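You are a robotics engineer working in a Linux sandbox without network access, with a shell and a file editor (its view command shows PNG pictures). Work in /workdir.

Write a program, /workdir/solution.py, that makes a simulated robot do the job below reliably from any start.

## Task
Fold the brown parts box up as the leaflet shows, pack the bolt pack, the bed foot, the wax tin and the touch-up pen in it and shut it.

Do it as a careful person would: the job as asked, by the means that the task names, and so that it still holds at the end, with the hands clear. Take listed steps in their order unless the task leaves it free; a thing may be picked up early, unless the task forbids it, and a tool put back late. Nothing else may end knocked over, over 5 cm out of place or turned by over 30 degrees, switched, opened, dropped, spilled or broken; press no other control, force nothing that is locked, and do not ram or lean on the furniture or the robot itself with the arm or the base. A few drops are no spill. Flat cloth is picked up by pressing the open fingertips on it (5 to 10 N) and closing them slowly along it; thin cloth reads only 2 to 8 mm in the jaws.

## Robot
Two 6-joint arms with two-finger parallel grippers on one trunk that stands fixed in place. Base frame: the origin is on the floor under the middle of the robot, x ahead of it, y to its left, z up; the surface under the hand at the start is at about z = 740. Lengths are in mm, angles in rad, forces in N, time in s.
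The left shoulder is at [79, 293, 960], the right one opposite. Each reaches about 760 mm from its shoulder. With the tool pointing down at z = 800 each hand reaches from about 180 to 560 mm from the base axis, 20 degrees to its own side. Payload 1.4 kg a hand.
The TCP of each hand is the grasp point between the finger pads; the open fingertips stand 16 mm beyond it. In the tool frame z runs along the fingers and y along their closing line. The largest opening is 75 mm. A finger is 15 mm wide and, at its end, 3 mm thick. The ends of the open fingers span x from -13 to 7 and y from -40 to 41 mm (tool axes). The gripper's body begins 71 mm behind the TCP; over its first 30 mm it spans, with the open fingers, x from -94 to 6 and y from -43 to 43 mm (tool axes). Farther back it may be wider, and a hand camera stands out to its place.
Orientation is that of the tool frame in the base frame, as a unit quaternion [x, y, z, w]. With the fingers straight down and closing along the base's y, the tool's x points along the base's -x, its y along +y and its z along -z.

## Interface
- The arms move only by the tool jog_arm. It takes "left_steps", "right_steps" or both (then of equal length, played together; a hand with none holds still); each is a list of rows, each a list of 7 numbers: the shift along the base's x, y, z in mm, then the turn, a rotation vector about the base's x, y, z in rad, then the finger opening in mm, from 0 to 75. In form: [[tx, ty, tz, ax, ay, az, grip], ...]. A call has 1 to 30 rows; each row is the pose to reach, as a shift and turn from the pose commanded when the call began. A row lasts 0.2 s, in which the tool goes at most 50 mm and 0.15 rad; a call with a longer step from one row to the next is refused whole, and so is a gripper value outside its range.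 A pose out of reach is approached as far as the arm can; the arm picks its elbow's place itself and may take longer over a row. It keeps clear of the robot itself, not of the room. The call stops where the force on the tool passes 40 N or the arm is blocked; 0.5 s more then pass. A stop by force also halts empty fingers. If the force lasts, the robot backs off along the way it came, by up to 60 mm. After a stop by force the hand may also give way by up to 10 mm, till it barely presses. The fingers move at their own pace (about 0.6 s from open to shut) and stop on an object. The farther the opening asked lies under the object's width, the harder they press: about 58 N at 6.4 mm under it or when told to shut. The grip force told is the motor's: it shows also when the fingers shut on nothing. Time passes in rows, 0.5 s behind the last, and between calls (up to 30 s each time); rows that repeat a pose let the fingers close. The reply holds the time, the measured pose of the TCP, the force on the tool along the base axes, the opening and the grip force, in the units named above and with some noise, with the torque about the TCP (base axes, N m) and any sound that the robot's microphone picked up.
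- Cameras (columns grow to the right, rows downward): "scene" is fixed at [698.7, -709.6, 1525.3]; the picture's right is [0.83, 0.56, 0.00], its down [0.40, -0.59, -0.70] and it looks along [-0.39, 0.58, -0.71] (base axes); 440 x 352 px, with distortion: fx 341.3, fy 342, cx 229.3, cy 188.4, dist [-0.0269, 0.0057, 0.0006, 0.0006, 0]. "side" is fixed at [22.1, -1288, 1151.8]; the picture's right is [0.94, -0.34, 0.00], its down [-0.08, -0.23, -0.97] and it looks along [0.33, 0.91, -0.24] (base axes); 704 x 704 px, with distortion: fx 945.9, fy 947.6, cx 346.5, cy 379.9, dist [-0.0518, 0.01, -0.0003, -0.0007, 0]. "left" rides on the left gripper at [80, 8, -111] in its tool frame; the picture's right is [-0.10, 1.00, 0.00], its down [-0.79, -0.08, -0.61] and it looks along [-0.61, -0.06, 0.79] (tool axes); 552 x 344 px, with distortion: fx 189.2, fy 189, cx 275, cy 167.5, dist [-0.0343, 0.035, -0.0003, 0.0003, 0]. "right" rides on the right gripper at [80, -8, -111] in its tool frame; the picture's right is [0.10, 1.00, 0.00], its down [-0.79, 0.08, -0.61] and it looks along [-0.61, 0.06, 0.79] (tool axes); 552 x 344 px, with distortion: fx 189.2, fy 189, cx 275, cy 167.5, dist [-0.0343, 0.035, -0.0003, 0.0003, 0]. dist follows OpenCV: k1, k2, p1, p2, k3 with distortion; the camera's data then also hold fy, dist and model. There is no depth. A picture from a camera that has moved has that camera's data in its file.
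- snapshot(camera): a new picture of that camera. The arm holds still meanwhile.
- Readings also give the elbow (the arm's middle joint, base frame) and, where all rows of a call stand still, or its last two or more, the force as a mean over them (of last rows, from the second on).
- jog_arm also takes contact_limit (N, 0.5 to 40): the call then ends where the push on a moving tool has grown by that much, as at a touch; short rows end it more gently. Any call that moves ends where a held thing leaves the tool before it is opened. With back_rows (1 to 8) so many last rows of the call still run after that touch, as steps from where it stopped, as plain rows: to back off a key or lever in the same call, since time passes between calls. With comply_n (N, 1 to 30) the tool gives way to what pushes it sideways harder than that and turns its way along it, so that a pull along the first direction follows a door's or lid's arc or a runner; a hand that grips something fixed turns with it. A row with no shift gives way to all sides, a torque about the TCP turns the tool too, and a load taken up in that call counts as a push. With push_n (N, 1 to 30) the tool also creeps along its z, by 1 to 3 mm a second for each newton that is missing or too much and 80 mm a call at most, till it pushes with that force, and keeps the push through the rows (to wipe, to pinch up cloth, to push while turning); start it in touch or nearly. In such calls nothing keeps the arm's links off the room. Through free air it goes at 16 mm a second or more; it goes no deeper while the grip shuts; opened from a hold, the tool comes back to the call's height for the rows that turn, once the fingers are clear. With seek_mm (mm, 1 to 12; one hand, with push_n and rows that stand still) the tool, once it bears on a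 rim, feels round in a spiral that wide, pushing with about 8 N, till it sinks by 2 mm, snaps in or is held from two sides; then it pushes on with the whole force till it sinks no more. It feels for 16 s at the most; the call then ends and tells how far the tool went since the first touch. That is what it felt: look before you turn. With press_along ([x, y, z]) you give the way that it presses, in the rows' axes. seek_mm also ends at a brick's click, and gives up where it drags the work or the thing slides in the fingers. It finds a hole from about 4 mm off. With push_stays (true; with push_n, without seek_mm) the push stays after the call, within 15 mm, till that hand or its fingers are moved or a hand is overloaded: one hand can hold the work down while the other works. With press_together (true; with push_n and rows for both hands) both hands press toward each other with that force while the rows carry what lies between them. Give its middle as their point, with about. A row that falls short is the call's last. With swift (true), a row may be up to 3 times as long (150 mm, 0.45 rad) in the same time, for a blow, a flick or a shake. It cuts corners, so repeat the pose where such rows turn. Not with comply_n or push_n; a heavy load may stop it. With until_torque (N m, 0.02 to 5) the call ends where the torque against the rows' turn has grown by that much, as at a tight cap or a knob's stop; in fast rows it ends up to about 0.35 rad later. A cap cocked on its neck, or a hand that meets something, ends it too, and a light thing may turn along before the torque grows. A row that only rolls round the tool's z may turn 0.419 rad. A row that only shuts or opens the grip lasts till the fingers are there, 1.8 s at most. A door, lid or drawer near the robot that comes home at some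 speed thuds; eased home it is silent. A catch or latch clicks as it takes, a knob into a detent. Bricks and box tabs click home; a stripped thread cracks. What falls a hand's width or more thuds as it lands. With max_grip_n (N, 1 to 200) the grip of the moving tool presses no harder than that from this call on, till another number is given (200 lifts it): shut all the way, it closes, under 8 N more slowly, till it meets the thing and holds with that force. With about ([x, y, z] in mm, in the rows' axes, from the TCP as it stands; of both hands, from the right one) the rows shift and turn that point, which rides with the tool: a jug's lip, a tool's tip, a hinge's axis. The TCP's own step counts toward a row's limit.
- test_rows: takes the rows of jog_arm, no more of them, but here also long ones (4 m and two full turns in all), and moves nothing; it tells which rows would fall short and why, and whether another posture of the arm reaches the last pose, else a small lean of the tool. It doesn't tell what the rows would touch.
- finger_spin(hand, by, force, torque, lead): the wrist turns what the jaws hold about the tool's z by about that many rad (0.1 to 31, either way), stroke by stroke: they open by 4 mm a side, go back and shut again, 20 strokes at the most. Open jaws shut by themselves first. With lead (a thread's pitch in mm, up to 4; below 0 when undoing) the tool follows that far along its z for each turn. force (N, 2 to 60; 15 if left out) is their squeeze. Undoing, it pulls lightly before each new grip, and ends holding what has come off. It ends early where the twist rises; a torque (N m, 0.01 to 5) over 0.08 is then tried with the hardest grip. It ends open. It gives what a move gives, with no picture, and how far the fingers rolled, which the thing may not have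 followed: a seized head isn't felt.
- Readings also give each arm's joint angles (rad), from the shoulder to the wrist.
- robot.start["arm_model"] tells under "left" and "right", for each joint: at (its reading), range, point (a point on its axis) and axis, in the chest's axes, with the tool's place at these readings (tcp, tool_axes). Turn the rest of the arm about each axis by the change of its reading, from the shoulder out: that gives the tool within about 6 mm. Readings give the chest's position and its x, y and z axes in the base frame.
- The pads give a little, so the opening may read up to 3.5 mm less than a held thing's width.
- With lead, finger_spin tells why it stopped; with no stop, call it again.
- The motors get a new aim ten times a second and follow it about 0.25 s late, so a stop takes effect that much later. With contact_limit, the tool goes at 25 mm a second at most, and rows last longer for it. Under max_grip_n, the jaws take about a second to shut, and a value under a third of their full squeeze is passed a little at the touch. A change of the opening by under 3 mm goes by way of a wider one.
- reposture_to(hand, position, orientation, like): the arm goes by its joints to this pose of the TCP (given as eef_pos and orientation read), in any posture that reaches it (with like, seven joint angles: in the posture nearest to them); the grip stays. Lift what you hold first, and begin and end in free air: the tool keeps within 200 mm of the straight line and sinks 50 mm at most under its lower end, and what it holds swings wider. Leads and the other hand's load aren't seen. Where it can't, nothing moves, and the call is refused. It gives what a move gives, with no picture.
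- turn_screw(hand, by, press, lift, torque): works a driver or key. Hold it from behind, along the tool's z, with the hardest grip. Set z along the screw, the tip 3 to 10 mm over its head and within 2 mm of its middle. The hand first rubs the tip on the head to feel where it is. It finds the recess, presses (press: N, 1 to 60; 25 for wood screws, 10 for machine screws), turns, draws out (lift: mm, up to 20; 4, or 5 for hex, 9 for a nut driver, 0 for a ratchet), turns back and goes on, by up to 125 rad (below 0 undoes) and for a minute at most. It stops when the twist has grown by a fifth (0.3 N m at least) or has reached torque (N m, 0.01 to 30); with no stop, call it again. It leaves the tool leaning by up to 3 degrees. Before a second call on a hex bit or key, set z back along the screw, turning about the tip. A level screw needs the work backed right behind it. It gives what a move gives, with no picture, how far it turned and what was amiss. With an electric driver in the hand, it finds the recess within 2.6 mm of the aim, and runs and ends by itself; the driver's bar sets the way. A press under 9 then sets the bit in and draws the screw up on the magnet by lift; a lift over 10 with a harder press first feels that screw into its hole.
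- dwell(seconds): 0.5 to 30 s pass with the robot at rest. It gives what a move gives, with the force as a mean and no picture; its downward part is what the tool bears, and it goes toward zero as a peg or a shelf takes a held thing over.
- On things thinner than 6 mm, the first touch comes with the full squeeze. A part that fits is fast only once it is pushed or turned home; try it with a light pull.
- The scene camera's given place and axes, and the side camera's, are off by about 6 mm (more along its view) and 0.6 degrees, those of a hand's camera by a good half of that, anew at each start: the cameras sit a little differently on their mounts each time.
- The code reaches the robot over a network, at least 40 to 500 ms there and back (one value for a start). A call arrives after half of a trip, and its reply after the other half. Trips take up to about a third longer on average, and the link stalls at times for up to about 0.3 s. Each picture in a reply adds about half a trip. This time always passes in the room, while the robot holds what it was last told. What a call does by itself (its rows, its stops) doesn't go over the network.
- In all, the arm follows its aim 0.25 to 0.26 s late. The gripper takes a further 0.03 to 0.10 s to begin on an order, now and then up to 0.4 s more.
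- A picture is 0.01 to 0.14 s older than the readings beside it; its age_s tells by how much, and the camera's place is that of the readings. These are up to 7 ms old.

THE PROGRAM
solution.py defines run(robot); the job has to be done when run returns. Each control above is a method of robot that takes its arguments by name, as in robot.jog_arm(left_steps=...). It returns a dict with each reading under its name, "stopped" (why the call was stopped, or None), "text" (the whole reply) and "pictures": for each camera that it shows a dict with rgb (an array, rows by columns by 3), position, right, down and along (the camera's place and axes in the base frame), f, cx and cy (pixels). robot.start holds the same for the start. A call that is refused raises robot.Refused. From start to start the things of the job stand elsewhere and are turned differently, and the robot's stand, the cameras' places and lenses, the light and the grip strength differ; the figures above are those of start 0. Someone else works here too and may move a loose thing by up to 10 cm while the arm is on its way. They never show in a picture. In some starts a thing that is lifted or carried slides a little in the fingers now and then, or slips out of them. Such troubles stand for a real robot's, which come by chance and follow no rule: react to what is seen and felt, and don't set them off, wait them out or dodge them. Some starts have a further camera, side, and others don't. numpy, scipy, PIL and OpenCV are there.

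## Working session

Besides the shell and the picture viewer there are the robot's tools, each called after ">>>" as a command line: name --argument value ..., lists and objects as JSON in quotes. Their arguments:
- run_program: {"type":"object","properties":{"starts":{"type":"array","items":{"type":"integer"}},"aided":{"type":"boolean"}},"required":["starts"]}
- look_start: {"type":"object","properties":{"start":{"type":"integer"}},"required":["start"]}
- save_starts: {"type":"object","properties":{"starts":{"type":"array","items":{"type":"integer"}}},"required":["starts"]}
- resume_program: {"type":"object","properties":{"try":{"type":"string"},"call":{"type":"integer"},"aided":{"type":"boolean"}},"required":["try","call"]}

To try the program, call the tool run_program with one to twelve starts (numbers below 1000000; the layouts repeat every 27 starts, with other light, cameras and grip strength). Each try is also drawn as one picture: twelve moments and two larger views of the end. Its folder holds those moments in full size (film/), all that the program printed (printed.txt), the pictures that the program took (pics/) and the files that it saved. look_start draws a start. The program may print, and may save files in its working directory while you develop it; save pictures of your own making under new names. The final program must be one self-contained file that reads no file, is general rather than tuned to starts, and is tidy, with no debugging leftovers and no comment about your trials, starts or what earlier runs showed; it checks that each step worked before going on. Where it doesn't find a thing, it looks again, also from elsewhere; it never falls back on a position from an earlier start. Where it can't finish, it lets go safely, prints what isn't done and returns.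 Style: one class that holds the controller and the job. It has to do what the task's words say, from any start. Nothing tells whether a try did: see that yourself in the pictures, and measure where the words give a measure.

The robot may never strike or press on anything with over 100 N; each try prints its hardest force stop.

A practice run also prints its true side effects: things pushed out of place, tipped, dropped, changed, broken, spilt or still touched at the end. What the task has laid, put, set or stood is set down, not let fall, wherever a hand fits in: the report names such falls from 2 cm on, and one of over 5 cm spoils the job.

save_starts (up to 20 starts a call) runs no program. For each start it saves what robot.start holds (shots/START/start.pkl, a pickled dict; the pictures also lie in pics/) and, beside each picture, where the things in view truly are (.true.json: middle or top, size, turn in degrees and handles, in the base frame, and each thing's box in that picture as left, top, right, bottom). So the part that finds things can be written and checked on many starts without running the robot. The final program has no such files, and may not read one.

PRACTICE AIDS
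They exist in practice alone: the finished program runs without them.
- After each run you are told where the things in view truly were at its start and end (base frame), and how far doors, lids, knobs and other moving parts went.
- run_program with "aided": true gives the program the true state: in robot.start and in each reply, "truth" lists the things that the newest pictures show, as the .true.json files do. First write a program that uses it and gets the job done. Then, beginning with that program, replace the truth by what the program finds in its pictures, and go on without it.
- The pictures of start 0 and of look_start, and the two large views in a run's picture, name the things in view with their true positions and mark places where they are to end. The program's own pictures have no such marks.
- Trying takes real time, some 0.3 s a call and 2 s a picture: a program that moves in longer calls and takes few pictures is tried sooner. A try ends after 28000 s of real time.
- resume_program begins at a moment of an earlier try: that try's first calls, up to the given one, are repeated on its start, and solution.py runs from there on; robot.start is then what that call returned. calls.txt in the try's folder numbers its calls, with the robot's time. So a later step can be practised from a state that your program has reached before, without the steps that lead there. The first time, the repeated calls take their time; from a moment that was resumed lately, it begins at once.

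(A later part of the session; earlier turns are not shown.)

```bash
cd /workdir && cat src/s2_fold.py
```

```text
    # Folding a panel with one hand

    def astride(self, name, style, roll, out=0, up=0, back=0, box=None):
        """A pose with a finger to either side of a panel's crease, rolled about the crease.

        The style holds the hand, the side of its camera, its lean along the crease and its place along it.
        The fingertips stand out and up from the crease in the rolled axes, and back from it on the parent panel.
        """
        _, camera, lean, along = style
        parent, point, way, _ = PANELS[name]
        axis = np.cross(way, Z)
        R = rot(axis, roll)
        tips = point + along * axis - back * way + R @ (out * way + (up + 7 * abs(sind(lean))) * Z)
        return self.maps(box)[parent] @ tool(R @ (axis * sind(lean) - Z * cosd(lean)), camera * axis, tips, (-1, 0, 16))

    def loaded(self, h, T, place, force, moment=(0, 0, 0)):
        """What to command for a hand at T to push at a place in the room."""
        return self.arm[h].loaded(T, apply(inv(T), place), force, moment)

    def crease(self, name, along=0):
        """A point of a panel's crease, the axis that folds it and the way in which it lies when flat."""
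        parent, point, way, _ = PANELS[name]
        T = self.maps()[parent]
        return apply(T, point + along * np.cross(way, Z)), np.cross(T[:3, :3] @ way, T[:3, 2]), T[:3, :3] @ way

    def margin(self, h, T, opening, maps, force, touched=(), other=None):
        """The least margin of an arm that stands at a pose and pushes with a force, only its fingers near the card."""
        arm = self.arm[h]
        reach = 200 * (arm.solve(T)[1] - 0.07)
        if reach < 0:
            return reach - 100
        balls, pressed = arm.balls(T, opening), arm.loaded(T, (0, 0, 16), force)
        bulk, aimed = balls[balls[:, 3] > 5], arm.balls(pressed, opening)
        margins = [reach, 200 * (arm.solve(pressed)[1] - 0.06), np.min(bulk[:, 2] - bulk[:, 3]) - TABLE - 5,
                   self.clearance(bulk), stand_gap(aimed) - 4]
        if other is not None:
            margins += [gap(balls, other[0]) - 20, gap(aimed, other[1]) - 30]
        if min(margins) >= 0:
            touched = WALL if "front" in touched else touched
            margins += [panel_gap(bulk, maps[name], name).min() - 7 for name in PANELS if name not in touched]
        return min(margins)

    def workable(self, *stand):
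        return self.margin(*stand) >= 0

    def stance(self, h, liked, stands, beside=(), alone=False):
        """The orientation nearest to a liked one in which a hand has room in all the stands that a task needs."""
        o = other_hand(h)
        poses = [[*beside] + [now] * (not alone) for now in (self.at(o), self.aim[o])]
        other = [np.vstack([self.arm[o].balls(T, self.opening(o)) for T in some]) for some in poses if some] or None
        best = (-np.inf, None)
        for turn in TURNS:
            R, cost, least = rot(X, turn[0]) @ rot(Y, turn[1]) @ liked @ rot(Z, turn[2]), turn[3] / 6, 15
            if least - cost < best[0]:
                break
            for stand in stands(R):
                least = min(least, self.margin(h, *stand, other))
                if least < 0 or least - cost < best[0]:
                    break
            else:
                best = least - cost, R
        if best[1] is None:
            raise Failed(f"the {h} hand has no room")
        self.pr('stance',h,f'{best[0]:.0f}','z',fmt(best[1][:,2],1),'cam',fmt(best[1][:,0],1))
        return best[1]

    def styles(self, name, hands=HANDS):
        """All ways to stand astride a panel, each with a cost."""
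        places = PLACES.get(name, (0, -45, 45))
        liked = places[self.attempt % len(places)]
        return [(abs(style[2]) / 6 + abs(style[3] - liked) / 30, style)
                for style in product(hands, (1, -1), (0, -15, 15, -30, 30, -45, 45), places)]

    def ranked(self, name, fits, high, hands=HANDS):
        """The styles in which a hand can roll about a crease and how far each gets, the best first."""
        options = []
        for cost, style in self.styles(name, hands):
            rolls = list(takewhile(lambda roll: fits(style, roll), np.linspace(10, high, 13)))
            if rolls:
                options.append((cost - rolls[-1], style, rolls[-1]))
        if not options:
            raise Failed(f"no hand can reach the {name}")
        return [option[1:] for option in sorted(options)]

    def pry(self, name):
        """Pin the card at an ear's crease with one finger, catch the ear's end with the other and roll it up."""
        width, start, press = WIDTH[name], max(self.angles[name], 0), (15, 18, 13)[self.attempt % 3]
        flat, depth, span = start < 7, width * sind(start), width * cosd(start)
        steps = 3
        back = 3.2 * steps - 3.6
        tilt = -np.degrees(3.2 / (back + span))

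        def fits(style, roll):
            T = self.astride(name, style, roll, span / 2, 1.5)
            return (abs(style[2]) < 20 and (roll != 10 or fits(style, tilt))
                    and self.workable(style[0], T, span + 10, self.maps(**{name: start + roll}), -12 * Z, [name])
                    and self.arm[style[0]].solve(withdrawn(T, 70))[1] > 0.06)

        def pose(roll, opening, behind, force=0, twist=0, drag=0.15):
            T = self.astride(name, style, roll, opening / 2, 1.5, behind)
            return self.loaded(h, T, point - behind * way, -force * (Z + drag * way), twist * axis)
        style, top = self.ranked(name, fits, 42)[0]
        self.pr('pry',name,style,round(tilt),round(top))
        h, (point, axis, way) = style[0], self.crease(name, style[3])
        first = 75 - span - 7
        self.approach(h, withdrawn(pose(tilt, 75, first), 35 + depth), 75, [pose(top, span, 0, press)])
        self.confirm(h)
        self.move({h: withdrawn(pose(tilt, 75, first), 8)}, speed=12)
        self.settle(h, withdrawn(pose(tilt, 75, first), 8), 1)
        self.move({h: [shifted(pose(tilt, 75, first), -2 * Z), pose(tilt, 75, first, press, -20 * press, 0)]}, speed=8)
        self.move({h: pose(tilt, span + back, back, press, -15 * press)}, {h: span + back - 2}, hold=1)
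        rolls = np.r_[tilt + 3, tilt + 6, np.linspace(tilt + 10, top, 7)]
        behind = back - 3.2 * np.minimum(np.arange(len(rolls)) // 2 + 1, steps)
        self.move({h: [pose(roll, span + b, b, press * (1 - roll / 130), EAR * min((roll - tilt) / 15, 1), 0.15 - roll / 200)
                       for roll, b in zip(rolls, behind)]}, {h: span + behind - 2}, speed=45, spin=0.145)
        self.dbg('rolled',h)
        self.wait(4)
        self.move({h: pose(top - 10, span + 14, 0, 4)}, {h: 75}, hold=1)
        self.move({h: [pose(15, 75, 2), withdrawn(pose(15, 75, 2), 65)]})
        self.angles[name] = max(start, SET * (start + top - (20 if flat else 11)))

    def around(self, name, style, roll, shut=0):
        """The pose and opening of fingers that have shut by some share on a panel, the outer one clear of the table."""
        width, skew = WIDTH[name], roll + 90 - self.angles[name]
        aloft = self.crease(name)[0][2] > TABLE + 20
        spare = 21 if aloft else np.interp(skew, (10, 35), (21, 12))
        inner, outer = (1 - shut) * np.array([min(20 * sind(skew), width * sind(skew)) - spare,
                                              max(width * sind(skew), 0) + spare])
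        up = max(width * cosd((1 - shut) * skew) - 26, 8 if aloft else (2 - outer * sind(roll)) / cosd(roll))
        return self.astride(name, style, roll, (inner + outer) / 2, up), min(outer - inner, 75)

    def can_pinch(self, name, style, roll):
        T, opening = self.around(name, style, roll)
        return all(self.workable(style[0], withdrawn(T, by), opening, self.maps(), -Z, [name]) for by in (0, 55))

    def pinch(self, name, style, roll):
        """Pinch a panel that stands up a little, which turns it into line with the fingers."""
        h = style[0]
        T, opening = self.around(name, style, roll)
        self.travel(h, withdrawn(T, 55), opening)
        self.confirm(h)
        self.enter(h, T, 36)
        self.settle(h, T)
        poses, openings = zip(*(self.around(name, style, roll, shut) for shut in np.linspace(0, 1, 7)[1:]))
        self.move({h: poses}, {h: openings}, hold=2)
        self.dbg('pinched',h)
        if not 1 < self.opening(h) < 15:
            raise Failed(f"the fingers missed the {name}")
        self.angles[name] = roll + 90

    def held(self, name, style, roll, box=None):
        """The pose of a hand that pinches a panel."""
        return self.astride(name, style, roll, 0, WIDTH[name] - 26, box=box)

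    def can_hold(self, name, style, roll, box=None, press=1):
        return self.workable(style[0], self.held(name, style, roll, box), 3, self.maps(box, **{name: roll + 90}),
                             -press * Z, [name])

    def tipped(self, name, tilt):
        """The box's pose when it is tipped so that a panel rises while the opposite edge stays on the table."""
        axis = self.crease("side+" if name == "inner" else name)[1]
        rim = placed(self.maps(), RIM_PANEL, RIM)
        pivot = rim[np.argmin(rim @ rot(axis, tilt)[2])]
        if pivot[0] < self.edge and axis[1] < -0.7:
            pivot, axis = np.array([self.edge, 0, TABLE]), -Y
        return about(pivot, axis, tilt) @ self.box

    def plan_hand_over(self, name, handle, options):
        """How one hand can tip the box by a handle so that the other can pinch a flat panel in one of some styles."""
        holds = {}

        def holders(tilt):
            if tilt not in holds:
                rolls = (-30, -20, -10) if "ear" in handle else (self.angles[handle] - 90,)
                holds[tilt] = [(cost - roll / 10, style, roll) for (cost, style), roll in product(self.styles(handle), rolls)
                               if all(self.can_hold(handle, style, roll, self.tipped(name, t)) for t in (tilt, 0))
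                               and self.can_pinch(handle, style, roll) and abs(style[2]) < (20 if "ear" in handle else 50)]
            return holds[tilt]
        for (style, high), (tilt, roll) in product(options, TILTS):
            aloft, h = self.tipped(name, tilt), style[0]
            with self.supposing(aloft):
                if self.crease(name)[0][2] < TABLE + 38 or not self.can_pinch(name, style, roll):
                    continue
                T, opening = self.around(name, style, roll)
            landing = [(self.tipped(name, tilt * (1 - s)), roll + s * (LANDING.get(name, 10) - roll)) for s in (0, 0.5, 1)]
            if not all(self.can_hold(name, style, roll, box) for box, roll in landing):
                continue
            taker = np.vstack([self.arm[h].balls(withdrawn(T, by), opening) for by in (0, 55)])
            fitting = [(cost - min(room, 70) / 3, hold, lean) for cost, hold, lean in holders(tilt) if hold[0] != h
                       and (room := gap(taker, self.arm[hold[0]].balls(self.held(handle, hold, lean, aloft), 30))) > 38]
            if fitting:
                return style, roll, high, tilt, *min(fitting)[1:]
        raise Failed(f"the hands have no room to pass the {name}")

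    def hand_over(self, name, options):
        """Tip the box up with one hand, pinch a flat panel in the air with the other and lay the box down again."""
        handle = HANDLES.get(name, "front")
        style, roll, high, tilt, hold, lean = self.plan_hand_over(name, handle, options)
        self.pr('bend',name,style,roll,round(high),'tilt',tilt,hold,round(lean))
        h, o, before, landed = style[0], hold[0], self.angles[handle], LANDING.get(name, 10)
        boxes = [self.tipped(name, t) for t in np.linspace(0, tilt, 6)]
        path = [self.held(handle, hold, lean, box) for box in boxes]
        with self.supposing(boxes[-1]):
            self.rest(h, path[::5], only_if_needed=True, via=self.maps(boxes[0]))
        self.pinch(handle, hold, lean)
        try:
            self.move({o: path})
            self.box = boxes[-1]
            self.observe_aloft()
            self.pinch(name, style, roll)
        except Failed:
            self.draw_back(h)
            self.box = boxes[0]
            self.move({o: path[::-1]})
            raise
        self.fingers(o, 40)
        self.move({o: withdrawn(path[-1], 55)})
        self.angles[handle], slip = before, inv(boxes[-1]) @ self.box
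        try:
            self.rest(o, [self.at(h), *(self.held(name, style, r, boxes[0]) for r in (landed, high))], only_if_needed=True)
        finally:
            boxes = [box @ blend(level(slip), slip, s) for box, s in zip(boxes, np.linspace(0, 1, 6))]
            self.box, self.angles[name] = boxes[0], landed + 90
            self.move({h: [self.held(name, style, r, box) for r, box in zip(np.linspace(roll, landed, 6), boxes[::-1])]})
        return style, landed, high

    def bend(self, name, goal=152):
        """Turn a panel far over its crease and hold it there, since it will spring back."""
        options = self.ranked(name, lambda style, roll: self.can_hold(name, style, roll, press=8), goal - 90)
        if self.angles[name] < 25:
            style, lo, hi = self.hand_over(name, options)
        else:
            lo = min(self.angles[name] - 55, 0)
            style, hi = next((option for option in options if self.can_pinch(name, option[0], lo)), options[0])
            self.pr('bend',name,style,round(lo),round(hi))
            self.rest(other_hand(style[0]), [self.held(name, style, roll) for roll in (lo, 20, hi)], only_if_needed=True)
            self.pinch(name, style, lo)
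        h, (point, axis, _) = style[0], self.crease(name, style[3])
        rolls = np.linspace(lo + 5, hi, 12)
        loads = np.interp(rolls, (36, 48), (1, 2.6 if "side" in name else 1))
        self.move({h: [self.loaded(h, self.held(name, style, roll), point, -3 * load * Z, load * CREASE * axis)
                       for roll, load in zip(rolls, loads)]})
        self.wait(HOLD)
        self.dbg('held',h)
        self.angles[name] = 0.66 * (hi + 76)
        self.angles.update({ear: -8 for ear in PANELS if PANELS[ear][0] == name})
        path = [self.held(name, style, roll) for roll in np.linspace(hi, max(self.angles[name] - 90, 5), 10)]
        self.move({h: path})
        self.move({h: withdrawn(path[-1], 3)}, {h: 36}, hold=1)
        self.move({h: withdrawn(path[-1], 50)})

    def pin(self, h, spot, lean=(0, -0.5), camera=(-1, 0), press=PRESS, beside=(), make_way=True):
        """Hold the box down with a fingertip."""
        place, maps = apply(self.box, (*spot, 5)), self.maps()
        if make_way:
            self.rest(other_hand(h), [self.fingertip(h, place, lean, camera)], only_if_needed=True)
        R = self.stance(h, self.fingertip(h, place, lean, camera)[:3, :3], lambda R: [
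            (tip_at(R, place), 0, maps, -press * Z, ()), (withdrawn(tip_at(R, place), 70), 0, maps, -Z, ())], beside)
        T = tip_at(R, place)
        self.travel(h, withdrawn(T, 70), 0)
        self.confirm(h)
        self.move({h: shifted(T, 7 * Z)})
        self.settle(h, shifted(T, 7 * Z))
        self.move({h: [self.arm[h].loaded(shifted(T, -3 * Z), (0, 0, 16), -f * Z) for f in np.linspace(0, press - 2, 5)]}, speed=12)

    def unpin(self, h):
        T = self.at(h)
        self.move({h: [T, withdrawn(T, 80)]})

    def touching(self, name, R, spot, panel):
        """The pose, turned as R, in which the fingers touch a panel from outside with their tip over a spot of it."""
        balls = hand_balls(0)
        T = tip_at(R, apply(panel, (*spot, -50)))
        for _ in range(6):
            T = shifted(T, panel[:3, 2] * panel_gap(np.c_[apply(T, balls[:, :3]), balls[:, 3]], panel, name).min())
        return T

    def fingertip(self, h, place, lean=(0.25, -0.3), camera=(-1, 0.6)):
        """A pose with the shut fingers' tip at a place; y counts towards the hand's own side."""
        own = (1, 1 if h == "left" else -1, 1)
        return tool(np.multiply([*lean, -1], own), np.multiply([*camera, 0], own), place)

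    def slide(self, goal):
        """Push the box over the table with a fingertip of each hand pressed on it."""
        turns, spots = {}, {}

        def tips(box, back=0):
            return {h: withdrawn(tip_at(R, apply(box, spots[h])), back) for h, R in turns.items()}

        def pressed(poses, drag):
            return {h: self.arm[h].loaded(T, (0, 0, 16), drag.get(h, 0) - 8 * Z) for h, T in poses.items()}
        for h, y in ((self.front_hand, -40 if self.angles["front"] < 20 else -10), (self.lid_hand, 220)):
            spare = min(apply(box, (0, y, 0))[0] for box in (self.box, goal)) - self.edge
            spots[h] = (np.clip(25 - spare, 0, 50), y, 4)
            self.rest(other_hand(h), [self.fingertip(h, apply(self.box, spots[h]))], only_if_needed=True)
        for h, spot in spots.items():
            turns[h] = self.stance(h, self.fingertip(h, Z)[:3, :3], lambda R: (
                (withdrawn(tip_at(R, apply(box, spot)), back), 0, self.maps(box), -8 * Z, ())
                for box in (self.box, goal) for back in (0, 70)), alone=True)
            self.travel(h, tips(self.box, 70)[h], 0)
        self.confirm(self.lid_hand)
        self.move(tips(self.box, 6))
        first, last = tips(self.box), tips(goal)
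        self.move(pressed(first, {}), speed=6)
        grips = {h: apply(inv(self.box) @ self.at(h), (0, 0, 16)) for h in spots}
        drag = {h: last[h][:3, 3] - first[h][:3, 3] for h in spots}
        drag = {h: 3 * d / (np.linalg.norm(d) + 3) for h, d in drag.items()}
        path = [pressed(tips(blend(self.box, goal, s)), drag) for s in np.linspace(0.1, 1, 10)]
        self.move({h: [poses[h] for poses in path] for h in spots}, speed=15)
        for _ in range(4):
            miss = {h: (apply(goal, grips[h]) - apply(self.at(h), (0, 0, 16))) * (1, 1, 0) for h in spots}
            if max(map(np.linalg.norm, miss.values())) < 4:
                break
            self.move({h: shifted(self.corrected(h, self.aim[h]), miss[h]) for h in spots}, speed=5)
        self.move({h: shifted(self.at(h), 3 * Z) for h in spots})
        self.box = goal
        self.move(tips(goal, 70))

    def turn_ear(self, name, h, goal=138):
        """Pinch an ear from above and turn it in, while the other hand pins the box."""
        side, point, way, _ = PANELS[name]
        up, o, start = PANELS[side][2], other_hand(h), self.angles[name]
        other = [self.arm[o].balls(T, self.opening(o)) for T in (self.at(o), self.aim[o])]

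        def maps(angle, first=False):
            return self.maps(**{side: max(self.angles[side], 78) if first else 88, name: angle})

        def fits(grasp, angle, first=False):
            m = maps(angle, first)
            return all(self.workable(h, withdrawn(m[name] @ grasp, by), 30 * first, m, -Z, [name], other)
                       for by in ((0, 40) if first else (0,)))
        options = []
        for camera, lean in product((1, -1), (0, -10, -20, -30, 10)):
            grasp = tool(way * sind(lean) - up * cosd(lean), camera * way, point + 28 * way)
            lo = next((a for a in start + np.arange(0, 26, 5) if fits(grasp, a, True)), None)
            if lo is not None:
                hi = max(takewhile(lambda a: fits(grasp, a), np.linspace(lo, goal, 17)), default=lo)
                options.append((hi - lo / 2 - abs(lean) / 10, camera, lean, lo, hi, grasp))
        if not options:
            raise Failed(f"the {h} hand cannot reach the {name}")
        *_, lo, hi, grasp = max(options)
        self.pr('ear',name,max(options)[1:5])
        T = maps(lo, True)[name] @ grasp
        self.travel(h, withdrawn(T, 50), 40 + lo - start)
        self.enter(h, T, 34)
        self.settle(h, T)
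        self.fingers(h, 0)
        self.dbg('pinched',h)
        axis = self.crease(name)[1]
        self.move({h: [self.arm[h].loaded(maps(a)[name] @ grasp, (0, 0, 0), -np.interp(a, (50, 90), (2, 9)) * Z, 100 * axis)
                       for a in np.linspace(lo + 8, hi, 20)]}, spin=0.145)
        self.wait(HOLD)
        self.dbg('turned',h)
        self.move({h: [maps(a)[name] @ grasp for a in np.linspace(hi, SET * hi, 10)]}, spin=0.145)
        self.fingers(h, 24)
        self.move({h: withdrawn(maps(SET * hi)[name] @ grasp, 50)})
        self.angles[name] = SET * hi

    def sharpen(self, name, goal=168):
        """Press a standing panel nearly flat on its parent with one finger, while the other pins the parent."""
        width, start = WIDTH[name], self.angles[name]
        back = min(width + 12, 68 - width * cosd(start))
        reach = min(width - 11, 0.62 * back)
        top = np.degrees(np.arcsin(reach / back))

        def fits(style, roll):
            T = self.astride(name, style, roll, back / 2, 1.5, back)
            return (self.workable(style[0], T, back, self.maps(), -PRESS * Z, [name])
                    and self.arm[style[0]].solve(withdrawn(T, 70))[1] > 0.06)

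        def pose(roll, opening, press=0, twist=0, behind=back):
            T = self.astride(name, style, roll, opening / 2, 1.5, behind)
            return self.loaded(h, T, point - behind * way, -press * Z, twist * axis)
        style, hi = self.ranked(name, lambda style, roll: fits(style, roll) and (roll != 10 or fits(style, 0)), top)[0]
        self.pr('sharpen',name,style,0,round(hi))
        h, (point, axis, way) = style[0], self.crease(name, style[3])
        self.approach(h, withdrawn(pose(0, 75), 65), 75, [pose(top, back, PRESS)])
        self.confirm(h)
        self.move({h: withdrawn(pose(0, 75), 8)}, speed=12)
        self.settle(h, withdrawn(pose(0, 75), 8), 1)
        self.move({h: [shifted(pose(0, 75), -2 * Z), pose(0, 75, PRESS)]}, speed=8)
        steps = [(roll, back * cosd(roll) + 2) for roll in (0, 0.6 * top, top)]
        for angle in np.linspace(90 + top, goal, 5)[1:]:
            x, z = back + reach * cosd(angle), reach * sind(angle)
            steps.append((np.degrees(np.arctan2(z, x)), np.hypot(x, z)))
        for roll, opening in steps:
            self.move({h: pose(roll, opening, PRESS)}, {h: opening})
        self.wait(HOLD)
        self.dbg('sharp',h)
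        self.move({h: withdrawn(pose(10, 75, behind=back - 3), 6)}, {h: 75}, speed=12)
        self.move({h: withdrawn(pose(5, 75, behind=back - 3), 65)})
        self.angles[name] = 90

    def front_maps(self, front, curl):
        top = min(0.78 * curl, 100)
        return self.maps(front=front, top=top, inner=curl - top)

    def lift_front(self, h):
        """Lead the front wall up by the inner wall, while the other hand pins the base."""
        style = (h, 1, 0, 0)
        grasp = inv(self.maps(inner=45)["inner"]) @ self.held("inner", style, -45)

        def pose(front, push=0):
            maps = self.maps(front=front, top=0, inner=max(45 - front, 20))
            return self.arm[h].loaded(maps["inner"] @ grasp, (0, 0, 16), push * maps["front"][:3, 2])
        if self.angles["front"] + self.angles["top"] + self.angles["inner"] < 25:
            self.hand_over("inner", [(style, -45)])
        else:
            self.pinch("inner", style, -45)
        self.pin(other_hand(h), (0, 35), beside=[pose(62, 4)], make_way=False)
        self.move({h: [pose(front, 4) for front in np.linspace(8, 62, 10)]})
        self.dbg('lifted',h)
        self.move({h: [pose(front) for front in np.linspace(55, 30, 5)]})
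        self.fingers(h, 30)
        self.move({h: withdrawn(pose(30), 50)})
        self.unpin(other_hand(h))
        self.angles.update(front=28, inner=20)

    def crease_top(self, h):
        """Pinch the inner wall together with the wall's top and bend both over the front wall."""
        axis = self.crease("front")[1]

        def pose(front, top, load=0):
            maps = self.maps(front=front, top=top)
            T = maps["top"] @ tool(Y, -X, (0, -148.5, 1.5))
            return self.arm[h].loaded(T, (0, 0, 16), -8 * load * Z, load * CREASE * axis)
        front = self.angles["front"]
        top = max(self.angles["top"] + self.angles["inner"], 45 - front)
        self.approach(h, withdrawn(pose(front, top), 75), 30, [pose(22, 112, 1)])
        self.confirm(h)
        self.enter(h, pose(front, top), 62)
        self.settle(h, pose(front, top))
        self.fingers(h, 0)
        self.dbg('deep',h)
        self.move({h: [pose(22, angle, min((angle - top) / 20, 1)) for angle in np.linspace(top + 10, 112, 12)]})
        self.dbg('curled',h)
        self.move({h: [pose(front, angle) for angle in np.linspace(100, 62, 6)]})
        self.fingers(h, 36)
        self.move({h: withdrawn(pose(front, 62), 75)})
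        self.angles["top"] = 42

    def roll_over(self, h):
        """Roll the inner wall over the front ears with one finger and squeeze it home against the other."""
        rest = self.angles["top"] + self.angles["inner"]

        def raising(front, opening=75):
            wall = self.maps(front=front)["front"]
            R = self.box[:3, :3] @ rot(X, 60)
            outer = apply(wall, (0, -140, 0))
            T = tool(-R[:, 2], -R[:, 0], outer + opening / 2 * R[:, 1])
            push = 5 * np.clip((front - self.angles["front"]) / 35, 0, 1)
            return T, self.loaded(h, T, outer, push * (wall[:3, 2] + 0.2 * wall[:3, 1])), opening

        def rolling(front, curl):
            maps, (foot, axis, way) = self.front_maps(front, curl), self.crease("front")
            inner, outer = apply(maps["inner"], (0, -189, 0)), apply(maps["front"], (0, -139, 0))
            across = unit(inner - outer) if inner[2] > outer[2] else -way
            opening = (inner - outer) @ across
            T = tool(np.cross(axis, across), -self.box[:3, 0], inner - opening / 2 * across)
            roll = 8.5 * np.clip((curl - rest) / 55, 0, 1) * maps["inner"][:3, 2]
            back = (0.65 * CREASE - np.cross(inner - foot, roll) @ axis) / 46 * maps["front"][:3, 2]
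            ears = -2 * np.clip((front + curl - 150) / 30, 0, 1) * Z
            return T, self.loaded(h, T, foot, roll + back + ears, 0.65 * CREASE * axis), opening
        self.pin(other_hand(h), (0, 35), press=20, beside=[rolling(88, 180)[1]])
        foot, axis, way = self.crease("front")
        T, _, opening = raising(self.angles["front"] - 12)
        self.travel(h, withdrawn(T, 70), opening)
        self.move({h: [T] + [raising(front)[1] for front in np.linspace(self.angles["front"], 55, 5)]}, speed=10)
        trim = 0
        for T, aim, opening in [raising(70), raising(78), raising(78, 52)] + [rolling(*step) for step in (
                (77, 72), (77, 84), (77, 96), (77, 108), (78, 120), (80, 135), (83, 150), (86, 165), (88, 180))]:
            for _ in range(3):
                self.move({h: shifted(aim, trim * way)}, {h: opening if abs(opening - self.grip[h]) > 3 else self.grip[h]}, speed=10)
                miss = apply(T, (0, 0, 16)) - apply(self.at(h), (0, 0, 16))
                trim = np.clip(trim + miss @ way, -25, 25)
                if abs(miss @ way) < 2:
                    break
            self.dbg(f'ro want {fmt(apply(inv(self.box)@T,(0,0,16))[1:])} {opening:.0f} trim {trim:.0f}',h)
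            if miss[2] < -22:
                raise Failed("the inner wall did not go down")
        self.fingers(h, 0)
        for lean in (0, -5, 5, 0):
            self.move({h: self.loaded(h, about(foot, axis, -lean) @ T, foot, -14 * Z, CREASE * axis)}, speed=3)
            self.dbg(f'rock {lean}',h)
        self.move({h: self.at(h)})
        self.fingers(h, 35)
        self.move({h: withdrawn(T, 80)})
        self.unpin(other_hand(h))
        self.angles.update({name: 90 for name in PANELS if name.startswith(("front", "side"))}, top=78, inner=101)
```

```bash
cd /workdir && cat src/s3_lid.py src/s4_pack.py src/s5_main.py src/dev.py
```

```text
    def press_home(self):
        """Press on the front wall's ridge until the inner wall's tabs click into the base."""
        h = self.front_hand
        for along in (0, 45, -45):
            place = apply(self.box, (along, -92.5, 56))
            R = self.stance(h, self.fingertip(h, Z, (0.1, 0), (0, 1))[:3, :3], lambda R: (
                (withdrawn(tip_at(R, place), by), 0, self.maps(), -14 * Z, ()) for by in (0, 40)), alone=True)
            T = tip_at(R, place)
            self.approach(h, withdrawn(T, 35), 0)
            self.enter(h, T, 12)
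            for press in (4, 9, 15):
                self.move({h: self.arm[h].loaded(shifted(T, -3 * Z), (0, 0, 16), -press * Z)}, speed=5)
            self.dbg('ridge',h)
            self.move({h: [T, withdrawn(T, 40)]})
            if self.clicks >= 2:
                return

    # The lid

    def hold_front(self, grasp, then=()):
        """Pinch the finished front wall."""
        h = self.front_hand
        self.approach(h, withdrawn(grasp, 55), 44, then)
        self.confirm(h)
        self.enter(h, grasp, 38)
        self.settle(h, grasp)
        if not 4 < self.fingers(h, 0) < 14:
            raise Failed("the fingers missed the front wall")

    def front_grasp(self, along, leans, tilts=(0,)):
        foot, axis, _ = self.crease("front")
        for lean in leans:
            grasp = self.box @ tool((lean, 0, -1), -X, (along, -93, 26))
            if all(self.workable(self.front_hand, about(foot, axis, -tilt) @ withdrawn(grasp, by), 8,
                                 self.maps(about(foot, axis, -tilt) @ self.box), -Z, ("side-", "top", "front", "inner",
                                                                                     "front ear+", "front ear-"))
                   for tilt, by in [(0, 55)] + [(tilt, 0) for tilt in tilts]):
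                return grasp
        raise Failed("the front wall is out of reach")

    def on_lid(self, R, spot, box, back, lid, push=0, off=0):
        """The stand of a fingertip that pushes on the lid from outside."""
        maps = self.maps(box, back=back, lid=lid)
        normal = maps["lid"][:3, 2]
        T = shifted(self.touching("lid", R, spot, maps["lid"]), -off * normal)
        return T, 0, {name: shifted(M, 5 * normal) for name, M in maps.items()}, push * normal, ()

    def raise_back(self):
        """Tip the tray up by its front wall, put a fingertip under the lid and lay the tray down against it."""
        h, o, box = self.lid_hand, self.front_hand, self.box
        foot, axis, _ = self.crease("front")
        grasp = self.front_grasp(-20, (0.35, 0.2, 0.5, 0, 0.7), (0, 25, 50))

        def tipped(T, tilt):
            return about(foot, axis, -tilt) @ T

        def stand(R, tilt, *state):
            return self.on_lid(R, (0, 200), tipped(box, tilt), *state)
        way = [(50, 0, 0, 0, 22), (50, 10, 5, 2), *((tilt, 62 - tilt, 8, 3.5) for tilt in (38, 25, 12, 0)),
               (0, 75, 8, 4), (0, 90, 12, 4), (0, 90, 30, 6)]
        R = self.stance(h, self.fingertip(h, Z, (0.3, -1.6), (0, -1))[:3, :3],
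                        lambda R: (stand(R, *step) for step in way[::2]), [grasp], alone=True)
        first = withdrawn(stand(R, *way[0])[0], 25)
        self.rest(o, [first], only_if_needed=True)
        self.stand_by(h, [self.maps(tipped(box, tilt)) for tilt in (0, 15, 30, 40, 50)])
        self.hold_front(grasp)
        self.move({o: [tipped(grasp, tilt) for tilt in range(10, 51, 10)]})
        self.dbg('tipped','scene')
        try:
            self.travel(h, first, 0, self.maps(tipped(box, 47)))
        except Failed:
            self.move({o: [tipped(grasp, tilt) for tilt in range(40, -1, -10)]})
            raise
        for step in way:
            T, _, _, force, _ = stand(R, *step)
            self.move({h: self.arm[h].loaded(T, (0, 0, 16), force),
                       o: self.arm[o].loaded(tipped(grasp, step[0]), (0, 0, 0), -force - 2 * Z, 100 * step[3] * axis)})
        self.wait(HOLD)
        self.dbg('raised',o)
        self.move({h: [stand(R, 0, back, 10)[0] for back in (80, 65, 50, 40)]})
        self.move({h: withdrawn(self.at(h), 40)})
        self.fingers(o, 40)
        self.move({o: withdrawn(grasp, 55)})
        self.angles.update(back=42, lid=15)

    def stand_by(self, h, states):
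        """Take a hand to the nearest place that is clear of the box in all of these states."""
        o = other_hand(h)
        other, side = self.arm[o].balls(self.at(o), 75), 1 if h == "left" else -1
        places = [self.fingertip(h, (x, side * y, z), lean, (-1, 0)) for y, x, z, lean in
                  product((330, 390, 450), (300, 240, 200), (900, 950), ((0.3, -0.4), (0, 0)))]
        rooms = [min(20, *(self.room(h, T, 0, maps, other) for maps in states)) for T in places]
        self.travel(h, places[np.argmax(rooms)], 0)

    def shut(self):
        """Push the lid over while the other hand holds the tray, tuck its flap in and press it down."""
        h, o, box = self.lid_hand, self.front_hand, self.box
        axis, grasp = self.crease("back")[1], self.front_grasp(-45, (0.6, 0.45, 0.75, 0.3))

        def stand(R, back, lid, *push):
            return self.on_lid(rot(axis, (back + lid - 60) / 2.6) @ R, (-20, 250), box, back, lid, *push)

        def push(back, lid, force, off=0):
            T, _, _, along, _ = stand(R, back, lid, force, off)
            self.move({h: self.arm[h].loaded(T, (0, 0, 16), along if back + lid < 120 else -force * Z)}, speed=12)
        back, lid = self.angles["back"], self.angles["lid"]
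        way = [(back, lid, 0, 12)] + [step for step in ((60, 20, 2), (75, 22, 3), (86, 28, 3), (88, 38, 4))
                                      if sum(step[:2]) > back + lid]
        R = self.stance(h, self.fingertip(h, Z, (0.3, -1.9), (-1, -0.5))[:3, :3],
                        lambda R: (stand(R, *step) for step in way[::2] + [(90, 90, 10)]), alone=True)
        self.approach(h, withdrawn(stand(R, *way[0])[0], 25), 0)
        self.hold_front(grasp)
        self.move({o: self.arm[o].loaded(grasp, (0, 0, 0), 2 * box[:3, 1] - 3 * Z)})
        for step in way:
            push(*step)
        self.dbg('half',o)
        self.fingers(o, 24)
        self.move({o: [withdrawn(about(grasp[:3, 3], axis, 12) @ grasp, 40),
                       shifted(withdrawn(about(grasp[:3, 3], axis, 20) @ grasp, 55), -100 * box[:3, 1])]}, {o: [24, 75]})
        for step in ((88, 50, 4), (88, 62, 3), (88, 77, 3)):
            push(*step)
        self.angles.update(back=88, lid=75)
        self.observe("lid")
        tuck = self.box @ tool((0.2, 1.3, -1), (-1, 1, 1), (0, -112, 68))
        self.travel(o, withdrawn(tuck, 30), 0)
        self.move({o: tuck})
        self.settle(o, tuck)
        self.move({o: shifted(tuck, 44 * self.box[:3, 1])}, speed=5)
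        self.dbg('tuck',o)
        push(88, 81, 3)
        self.dbg('down',o)
        self.move({o: withdrawn(tuck, 60)})
        push(90, 90, 5)
        push(90, 90, 12)
        self.wait(30)
        self.dbg('pressed',o)
        self.move({h: [self.at(h), shifted(self.at(h), 20 * Z), shifted(self.at(h), 70 * Z + 30 * box[:3, 1])]})
        self.angles.update(back=90, lid=90)

    # The things to pack

    def grasps(self, name, goals):
        """The best hand and grasp (in the item's frame) to take an item to one of some poses, and that pose."""
        start, maps, options = self.items[name], self.maps(), []

        def margin(h, T, spread):
            opening = min(BREADTH[name] + spread, 75)
            tips = self.arm[h].balls(T, opening)
            least = min(self.margin(h, withdrawn(T, by), opening, maps, -Z) for by in (0, 75 if self.near_box(T) else 45))
            return min(least, 12, 12 + self.clearance(tips[tips[:, 3] <= 5], name) * 3)
        for h, turn, lean, tilt in product(HANDS, range(0, 360, SYMMETRY[name]), (0, -10, -20, -28, 10), (0, 10, -10)):
            grasp = frame(rot(Z, turn)) @ tool((sind(lean), sind(tilt), -cosd(lean)), X,
                                               (0, 0, 10 + abs(tilt) * BREADTH[name] / 150), (-2, 0, 9))
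            if self.arm[h].solve(start @ grasp)[1] > 0.07:
                options.append((abs(lean) / 5 + abs(tilt) / 2, h, grasp))
        best = (-np.inf,)
        for cost, h, grasp in sorted(options, key=lambda option: option[0]):
            taking = margin(h, start @ grasp, 22) if 12 - cost > best[0] else -1
            for goal in goals:
                if taking >= 0 and taking - cost > best[0] and self.arm[h].solve(goal @ grasp)[1] > 0.07:
                    least = min(taking, margin(h, goal @ grasp, 8))
                    if least >= 0 and least - cost > best[0]:
                        best = least - cost, h, grasp, goal
        return best[1:]

    def close_look(self, name, h):
        """Look at an item from just above it. Gives how it lies now, as a move from where it was thought to be."""
        before = self.items[name]
        if not self.sight(name, self.look(h)):
            raise Failed(f"the {name} is no longer where it was")
        turned = [self.items[name] @ frame(rot(Z, turn)) for turn in range(0, 360, 1 if name == TIN else SYMMETRY[name])]
        self.items[name] = min(turned, key=lambda T: abs(twist_to(before, T)[5]))
        change = twist_to(before, self.items[name])
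        self.pr('close',name,fmt(change[[0,1,5]]),self.terr(name))
        if np.linalg.norm(change) > 35:
            raise Failed(f"the {name} has moved")

    def carry(self, name, h, grasp, goal):
        """Pick an item up and set it down at a pose."""
        def above(T):
            return withdrawn(T @ grasp, 75 if self.near_box(T) else 45)

        def set_down(T):
            self.travel(h, above(T))
            self.enter(h, shifted(T @ grasp, 8 * Z), 20)
            self.move({h: shifted(self.corrected(h, self.aim[h]), -9 * Z)}, speed=4)
            self.items[name], held = T, self.opening(h) > BREADTH[name] - 12
            del self.carried[h]
            self.fingers(h, BREADTH[name] + 8)
            self.move({h: withdrawn(self.corrected(h, self.aim[h]), 25)}, speed=8)
            self.move({h: above(T)})
            if not held:
                raise Failed(f"the {name} slipped from the fingers")
        self.approach(h, above(self.items[name]), 75, [above(goal)])
        self.close_look(name, h)
        start = self.items[name]
        self.move({h: above(start)}, {h: min(BREADTH[name] + 22, 75)})
        self.enter(h, start @ grasp, 26)
        self.settle(h, start @ grasp, 2, 2)
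        self.move({h: []}, {h: 0}, hold=1)
        self.dbg('grasp',h)
        if not -12 < self.opening(h) - BREADTH[name] < 6:
            raise Failed(f"the fingers missed the {name}")
        self.carried[h] = name, inv(grasp)
        del self.items[name]
        try:
            self.move({h: above(start)}, speed=12)
            set_down(goal)
        except Failed:
            if h in self.carried and self.opening(h) > BREADTH[name] - 12:
                set_down(start)
            raise
        finally:
            self.carried.pop(h, None)

    def draw_near(self, name):
        """Draw an item towards the shoulder with a fingertip pressed on it."""
        place = self.items[name][:3, 3] + SHAPES[name][:, 2].max() * Z
        h = HANDS[int(place[1] < 0)]
        outward = (place - self.arm[h].point[0]) * (1, 1, 0)
        length, maps = np.clip(np.linalg.norm(outward) - 510, 50, 220), self.maps()

        def room(way):
            balls = np.vstack([item_balls(name, shifted(self.items[name], s * way)) for s in (0.33, 0.67, 1)])
            return min(40, self.clearance(balls, name), *(panel_gap(balls, maps[n], n).min() - 20 for n in PANELS))
        way = max((-share * length * rot(Z, turn) @ unit(outward) for share in (1, 0.7)
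                   for turn in (0, 15, -15, 30, -30, 45, -45)), key=room)
        R = self.stance(h, tool(unit(outward) * 0.8 - Z, np.cross(Z, outward), place)[:3, :3], lambda R: (
            (withdrawn(tip_at(R, place + by), back), 0, maps, -5 * Z, ()) for by in (0, way) for back in (0, 50)),
            alone=True)
        self.approach(h, withdrawn(tip_at(R, place), 50), 75)
        self.close_look(name, h)
        place[:2] = self.items[name][:2, 3]
        self.move({h: withdrawn(tip_at(R, place), 40)}, {h: 0}, hold=2)
        self.move({h: tip_at(R, place + 12 * Z)})
        self.settle(h, tip_at(R, place + 12 * Z), 2)
        self.move({h: [tip_at(R, place)] + [self.arm[h].loaded(tip_at(R, place + s * way), (0, 0, 16), -4 * Z + (s > 0) * unit(way))
                                            for s in np.linspace(0, 1, 12)]}, speed=8)
        self.dbg('drawn',h)
        self.move({h: [shifted(self.at(h), 15 * Z), withdrawn(shifted(self.at(h), 15 * Z), 40)]}, {h: [0, 75]})

    def take_to(self, name, goals):
        """Move an item to one of some poses; one that is too far off to be grasped is drawn nearer first."""
        for _ in range(3):
            self.find_item(name)
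            self.pr('item',name,fmt(self.items[name][:2,3]),self.terr(name))
            plan = self.grasps(name, goals)
            if plan:
                return self.carry(name, *plan)
            self.draw_near(name)
        raise Failed(f"the {name} cannot be grasped")

    def is_inside(self, name):
        corners = apply(inv(self.box) @ self.items[name], SHAPES[name])
        return (abs(corners[:, :2] - (0, 4)) < (83, 86)).all()

    def pack(self, name):
        """Set an item down at its place in the tray, and see that it lies there."""
        x, y, turn = LAYOUT[name]
        place = proper(self.box @ frame(rot(Z, turn), (x, y, 3)))
        self.take_to(name, [place @ frame(rot(Z, turn)) for turn in range(0, 360, SYMMETRY[name])])
        self.move({}, dict.fromkeys(HANDS, 75))
        self.find_item(name)
        self.pr('packed',name,fmt(apply(inv(self.box),self.items[name][:3,3])),self.terr(name))
        if self.is_inside(name):
            self.packed.append(name)

    def clear_table(self, poses):
        """Put aside the items that lie where the blank will be slid to and worked on."""
        stops = [self.box, *poses]
        swept = [(blend(a, b, s), 14) for a, b in zip(stops, stops[1:]) for s in (0.2, 0.4, 0.6, 0.8)]
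        blanks = swept + [(T, 32) for T in poses]

        def room(name, T):
            balls = item_balls(name, T)
            return min(panel_gap(balls, box, panel).min() - need for box, need in blanks for panel in PANELS)

        def put_aside(name):
            self.find_item(name)
            spots = table_grid(30).reshape(-1, 3)
            spots = spots[(spots[:, 0] > self.edge + 65) & (spots[:, 1] > self.wall - 1220)]
            reach = np.linalg.norm(abs(spots[:, :2]) - self.arm["left"].point[0, :2], axis=1)
            cost = np.linalg.norm(spots - self.items[name][:3, 3], axis=1) + 2 * np.maximum(reach - 450, 0)
            goals = []
            for spot in spots[[i for i in np.argsort(cost) if 200 < reach[i] < 580]]:
                ball = np.array([[*spot, 35]])
                if self.clearance(ball, name) > 25 and all(panel_gap(ball, self.box, panel) > 15 for panel in PANELS):
                    turned = (frame(rot(Z, turn), spot) for turn in range(0, 360, 45))
                    goals += [T for T in turned if room(name, T) > 8 and self.clearance(item_balls(name, T), name) > 25]
                if len(goals) > 60:
                    break
            self.take_to(name, goals)
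            self.find_item(name)
        for name in SHAPES:
            if name not in self.items:
                self.find_item(name)
            self.achieve(f"putting the {name} aside", lambda: room(name, self.items[name]) > 0, lambda: put_aside(name))

    # The job

    def draw_back(self, h):
        """Ease off, open the fingers a little and draw a hand back from whatever it touches."""
        for _ in range(2):
            T, opening = self.at(h), self.opening(h)
            if self.room(h, T, opening, self.box is not None and self.maps(), np.zeros((1, 4))) > 0:
                return
            with suppress(Failed):
                self.move({h: T}, {h: min(opening + 20, 75) * (opening > 1)}, hold=1)
                self.move({h: [withdrawn(T, 35), shifted(withdrawn(T, 55), 15 * Z)]}, speed=12)

    def let_go(self):
        for h in sorted(HANDS, key=lambda h: self.opening(h) < 1):
            self.draw_back(h)

    def achieve(self, what, done, step, watch=None, tries=4):
        """Repeat a step until it has had its effect, looking at the watched creases after each go."""
        for attempt in range(tries):
            if done():
                return
            self.attempt = attempt
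            self.mark(what)
            try:
                step()
            except Failed as trouble:
                self.pr(f"{what}: {trouble}")
                self.let_go()
                self.observe(*watch or ())
            else:
                if watch is not None:
                    self.observe(*watch)
        if not done():
            raise Unfinished(what)

    def work_pose(self, x, y, turn, behind, inset):
        """The pose nearest to a liked one at which the flat blank is clear of the leaflet and the wall."""
        T = frame(rot(Z, turn), (max(x, self.edge + inset), y, TABLE))
        if self.front_hand == "left":
            T = np.diag([1, -1, 1, 1]) @ T
        else:
            T[1, 3] = min(y, self.wall - behind)
        while self.leaflet_gap(np.c_[apply(T, RIM), np.full(len(RIM), 8)]) < 0:
            T[0, 3] -= 5
        return T

    def move_box(self, goal):
        def there():
            miss = twist_to(self.box, goal)
            return np.linalg.norm(miss[:2]) < 16 and abs(miss[5]) < 4.5
        self.achieve("sliding the box", there, lambda: self.slide(goal), ())

    def stand_up(self, name, enough):
        """Fold a panel from flat until it stays upright."""
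        def step():
            if "side" in name and self.angles[name] < 25:
                ear = HANDLES[name]
                self.achieve(f"lifting the {ear}", lambda: self.angles[ear] > 24, lambda: self.pry(ear), [ear], 9)
            (self.bend if "side" in name or self.angles[name] < 60 else self.sharpen)(name)
        self.achieve(f"folding the {name}", lambda: self.angles[name] > enough, step, [name, *filter(None, [HANDLES.get(name)])], 5)

    def turn_ears(self, end, h, spot, goal, enough):
        def left():
            return [name for name in ears if self.angles[name] < enough]

        def turn():
            self.pin(other_hand(h), spot, press=12)
            for name in left():
                self.turn_ear(name, h, goal)
            self.unpin(other_hand(h))
        ears = [f"{end} ear+", f"{end} ear-"]
        self.achieve(f"turning the {end} ears in", lambda: not left(), turn, ears)

    def fold_sides(self):
        self.move_box(self.poses[0])
        for name in ("side+", "side-"):
            self.stand_up(name, 77)

    def fold_ears(self):
        self.move_box(self.poses[1])
        self.turn_ears("front", self.front_hand, (-10, 260), 138, 68)
        self.turn_ears("back", self.lid_hand, (0, -122), 150, 76)

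    def fold_front(self):
        h, wall = self.front_hand, ["front", "top", "inner"]
        self.move_box(self.poses[1])
        self.achieve("raising the front wall", lambda: self.angles["front"] > 20, lambda: self.lift_front(h), wall)
        self.achieve("creasing the front wall's top", lambda: self.angles["top"] + self.angles["inner"] > 45,
                     lambda: self.crease_top(h), wall)
        self.achieve("rolling the inner wall over", lambda: self.angles["top"] + self.angles["inner"] > 160,
                     lambda: self.roll_over(h), wall)
        self.achieve("locking the inner wall", lambda: self.clicks >= 2, self.press_home, wall, 2)

    def fold_lid(self):
        self.move_box(self.poses[2])
        for name, enough in (("wing+", 84), ("wing-", 84), ("flap", 86)):
            self.stand_up(name, enough)

    def fold_back(self):
        self.move_box(self.poses[3])
        self.achieve("raising the back wall", lambda: self.angles["back"] > 30, self.raise_back, ["back", "lid"])

    def pack_all(self):
        for name in SHAPES:
            self.achieve(f"packing the {name}", lambda: name in self.packed, lambda: self.pack(name), tries=6)

    def shut_lid(self):
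        self.observe()
        self.achieve("shutting the lid", lambda: self.angles["lid"] + self.angles["back"] > 175, self.shut, ["back", "lid"])

    def prepare(self):
        self.poses = [self.work_pose(*liked) for liked in WORK]
        self.pr('edge',self.edge,'wall',self.wall,'leaflet',fmt(self.leaflet[:2,3]),[fmt(T[:2,3]) for T in self.poses],[(n,self.terr(n)) for n in self.items])
        self.clear_table(self.poses)

    def stages(self):
        return [self.survey, self.prepare, self.fold_sides, self.fold_ears, self.fold_front, self.fold_lid, self.fold_back,
                self.pack_all, self.shut_lid]

import pickle, glob, time, traceback
np.set_printoptions(suppress=True,precision=1,linewidth=200,legacy='1.25')
NAMES={'front wall':'front','wall top':'top','inner wall':'inner','back wall':'back','lid':'lid','lid flap':'flap'}
for _w,_m in (('left','-'),('right','+')): NAMES.update({_w+' side':'side'+_m,_w+' front ear':'front ear'+_m,_w+' back ear':'back ear'+_m,_w+' lid wing':'wing'+_m})
def ab(n): return n.replace('front ear','fe').replace('back ear','be').replace('side','s').replace('wing','w')
def fmt(v,d=0): return ','.join(f'{round(x,d)+0.:.{d}f}' for x in np.ravel(v))
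class Spy:
    def __init__(s,robot):
        s.r=robot; s.start=robot.start; s.Refused=robot.Refused; s.n=0; s.log=open('log.pkl','wb'); s.truth={}; s.age={}; s.f=open('log.txt','w'); s.note(robot.start); s.moved=0; s.bad=0
    def pr(s,*a): print(*a,file=s.f); s.f.flush()
    def note(s,r):
        for t in r.get('truth') or []: s.truth[t['name']]=t; s.age[t['name']]=s.n
    def __getattr__(s,name):
        def call(**kw):
            r=getattr(s.r,name)(**kw); s.n+=1; s.note(r)
            if name!='snapshot':
                s.moved=s.n
                extra=[l for l in r['text'].split('\n') if not l.startswith(('left_','right_','chest','time_s','left joints','right joints','stops so far'))]
                if extra: s.pr('  !!',s.n,[x.replace('hand out of reach, approached as far as the arm can','OOR')[:130] for x in extra])
            pickle.dump(dict(n=s.n,name=name,kw=kw,r={k:v for k,v in r.items() if k!='pictures'}),s.log); s.log.flush()
            return r
        return call
class Dev(Job):
    def pr(s,*a): s.robot.pr(*a)
    def tparts(s):
        flip=s.box is not None and np.linalg.det(s.box)<0; o={}
        for n,t in s.robot.truth.items():
            if n[16:] in NAMES and s.robot.age[n]>=s.robot.moved:
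                k=NAMES[n[16:]]; o[k.translate(str.maketrans('+-','-+')) if flip else k]=t
        return o
    def tang(s): return {k:t['now'] for k,t in s.tparts().items()}
    def tbox(s):
        b=s.robot.truth['brown parts box']; P=s.tparts(); flip=s.box is not None and np.linalg.det(s.box)<0
        a=[(0,0,1.5)];w=[b['centre']]
        for k,t in P.items():
            if PANELS[k][0]=='base':
                u=np.cross(PANELS[k][2],Z)*(-1 if flip else 1)
                for d in (-60,60): a.append(PANELS[k][1]+d*u); w.append(np.array(t['pivot'])+d*np.array(t['axis']))
        S=np.diag([-1. if flip else 1,1,1])
        if len(a)<3: return frame(rot(Z,b['yaw'])@S,[*b['centre'][:2],740])
        a=np.array(a)@S;w=np.array(w);R=Rot.align_vectors(w-w.mean(0),a-a.mean(0))[0].as_matrix()
        return frame(R@S,w.mean(0)-R@a.mean(0))
    def st(s,tag,h=None,pt=(0,0,16)):
        o=f'{s.robot.n} {tag}'
        if h: o+=f' {h[0]} tip {fmt(apply(inv(s.box)@s.at(h),pt))} g {s.opening(h)}/{s.reply[h+"_grip_force"]:.0f}'
        if s.robot.truth:
            o+=f' | dB {fmt(twist_to(s.box,s.tbox())[[0,1,2,5]])} '+' '.join(f'{ab(k)}={v:.0f}' for k,v in sorted(s.tang().items()) if abs(v-s.shown.get(k,0))>1.4 and not s.shown.update({k:v}))
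        s.pr(o)
    shown={}; pics=[]
    def look(s,*cams):
        V=[]
        for c in cams: V+=super().look(c); V[-1].n=s.robot.n
        return V
    def snap(s,*cams):
        for v in s.look(*cams): s.draw(v,False)
    def draw(s,v,model=True):
        im=v.rgb.astype(np.uint8).copy()
        if model:
            maps=s.maps(); i,flat,found,n,w=card_edges(v,v.pose,maps,np.full(len(RIM),3.))
            for u,ww in zip(v.project(placed(maps,RIM_PANEL[i],flat)),w): cv2.circle(im,tuple(u.round().astype(int).tolist()),1 if v.camera in HANDS else 0,(0,255,0) if ww>.7 else (0,0,255) if ww else (255,0,0),-1)
        if v.camera not in HANDS and s.box is not None:
            c=v.project(apply(s.box,[0,40,30])); k=np.linalg.norm(v.pose[:3,3]-s.box[:3,3])/v.focal[0]/1.0
            im=cv2.warpAffine(im,np.array([[k,0,276-k*c[0]],[0,k,172-k*c[1]]]),(552,344),flags=cv2.INTER_CUBIC)
        cv2.imwrite(f'ov_{v.n:04d}.jpg',cv2.putText(im,f'{v.n} {v.camera}',(5,20),0,.6,(255,0,0),2)[...,::-1],[1,93])
    def dbg(s,tag,c):
        if VERBOSE is True or any(tag.startswith(v) for v in VERBOSE): s.snap(c); s.st(tag,c if c in HANDS else None)
    def terr(s,name):
        t=s.robot.truth.get(name)
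        if not t or name not in s.items: return ''
        T=s.items[name]; return f"err {fmt(np.array(t['centre'][:2])-T[:2,3])},{(np.degrees(np.arctan2(T[1,0],T[0,0]))-t['yaw']+45)%90-45:.0f} z{t['centre'][2]:.0f}"
    def keep(s,kind,views,**kw):
        pickle.dump(dict(state=s.state(),views=[{**{k:x for k,x in v.__dict__.items() if k not in('log','traits','rgb')},'hidden':np.packbits(v.hidden>0)} for v in views],tang=s.tang(),tbox=s.tbox() if s.robot.truth else None,**kw),open(f'{kind}_{s.robot.n:04d}.pkl','wb'))
    def update(s,views,names,lift=0):
        s.keep('obs',views,names=names,lift=lift); b0=s.box; t=time.time()
        r=super().update(views,names,lift); T=s.tang()
        o=f'{s.robot.n} obs {r:.2f} box {fmt(s.box[:2,3])},{np.degrees(np.arctan2(s.box[1,0],s.box[0,0])):.0f} mv {fmt(twist_to(b0,s.box)[range(6) if lift else [0,1,5]])}'
        if s.robot.truth: o+=f' err {fmt(twist_to(s.box,s.tbox())[[0,1,2,5]])}'
        s.pr(o,*[f'{ab(k)}={s.angles[k]:.0f}'+(f'({T[k]:.0f})' if k in T else '') for k in PANELS if k in names or abs(T.get(k,s.angles[k])-s.angles[k])>6])
        for v in views: s.draw(v)
        if CHEAT and s.robot.truth: s.cheat(); return 1
        return r
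    def in_place(s,views):
        s.keep('con',views); return super().in_place(views)
    def state(s): return {k:v for k,v in s.__dict__.items() if k not in('robot','arm')}
    def mark(s,tag=''):
        pickle.dump(s.state(),open(f'mark_{s.robot.moved}.pkl','wb')); tag and s.pr(f'== {tag} #{s.attempt} M{s.robot.moved} t={s.reply["time_s"]:.0f} real={time.time()-T0:.0f} cpu={time.process_time():.0f}')
    def cheat(s):
        s.box=s.tbox(); s.angles.update(s.tang())
T0=time.time(); VERBOSE=(); CHEAT=False; STOP=99
cv2.setNumThreads(1)
def main(j):
    for j.stage in range(getattr(j,'stage',0),min(STOP,len(j.stages()))):
        j.mark(); j.stages()[j.stage]()
    j.stage+=1; j.mark('END')
def run(robot):
    spy=Spy(robot)
    if 'RESUME' in globals():
        j=Dev.__new__(Dev); j.__dict__.update(pickle.load(open('/workdir/runs/%03d_start%d'%tuple(map(int,RESUME[0].split('.')))+f'/mark_{RESUME[1]}.pkl','rb'))); j.robot=spy; j.arm={h:Arm(j.model[h],np.array([0,0,960.])) for h in HANDS}; spy.n=spy.moved=RESUME[1]; spy.note(robot.start)
    else: j=Dev(spy); j.model=robot.start['arm_model']
    try: main(j)
    except (Failed,Unfinished) as e: spy.pr('GAVE UP',repr(e))
    except Exception: spy.pr('\n'.join(l[:150] for l in traceback.format_exc().split('\n') if l.strip(' ~^'))[-600:])
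```

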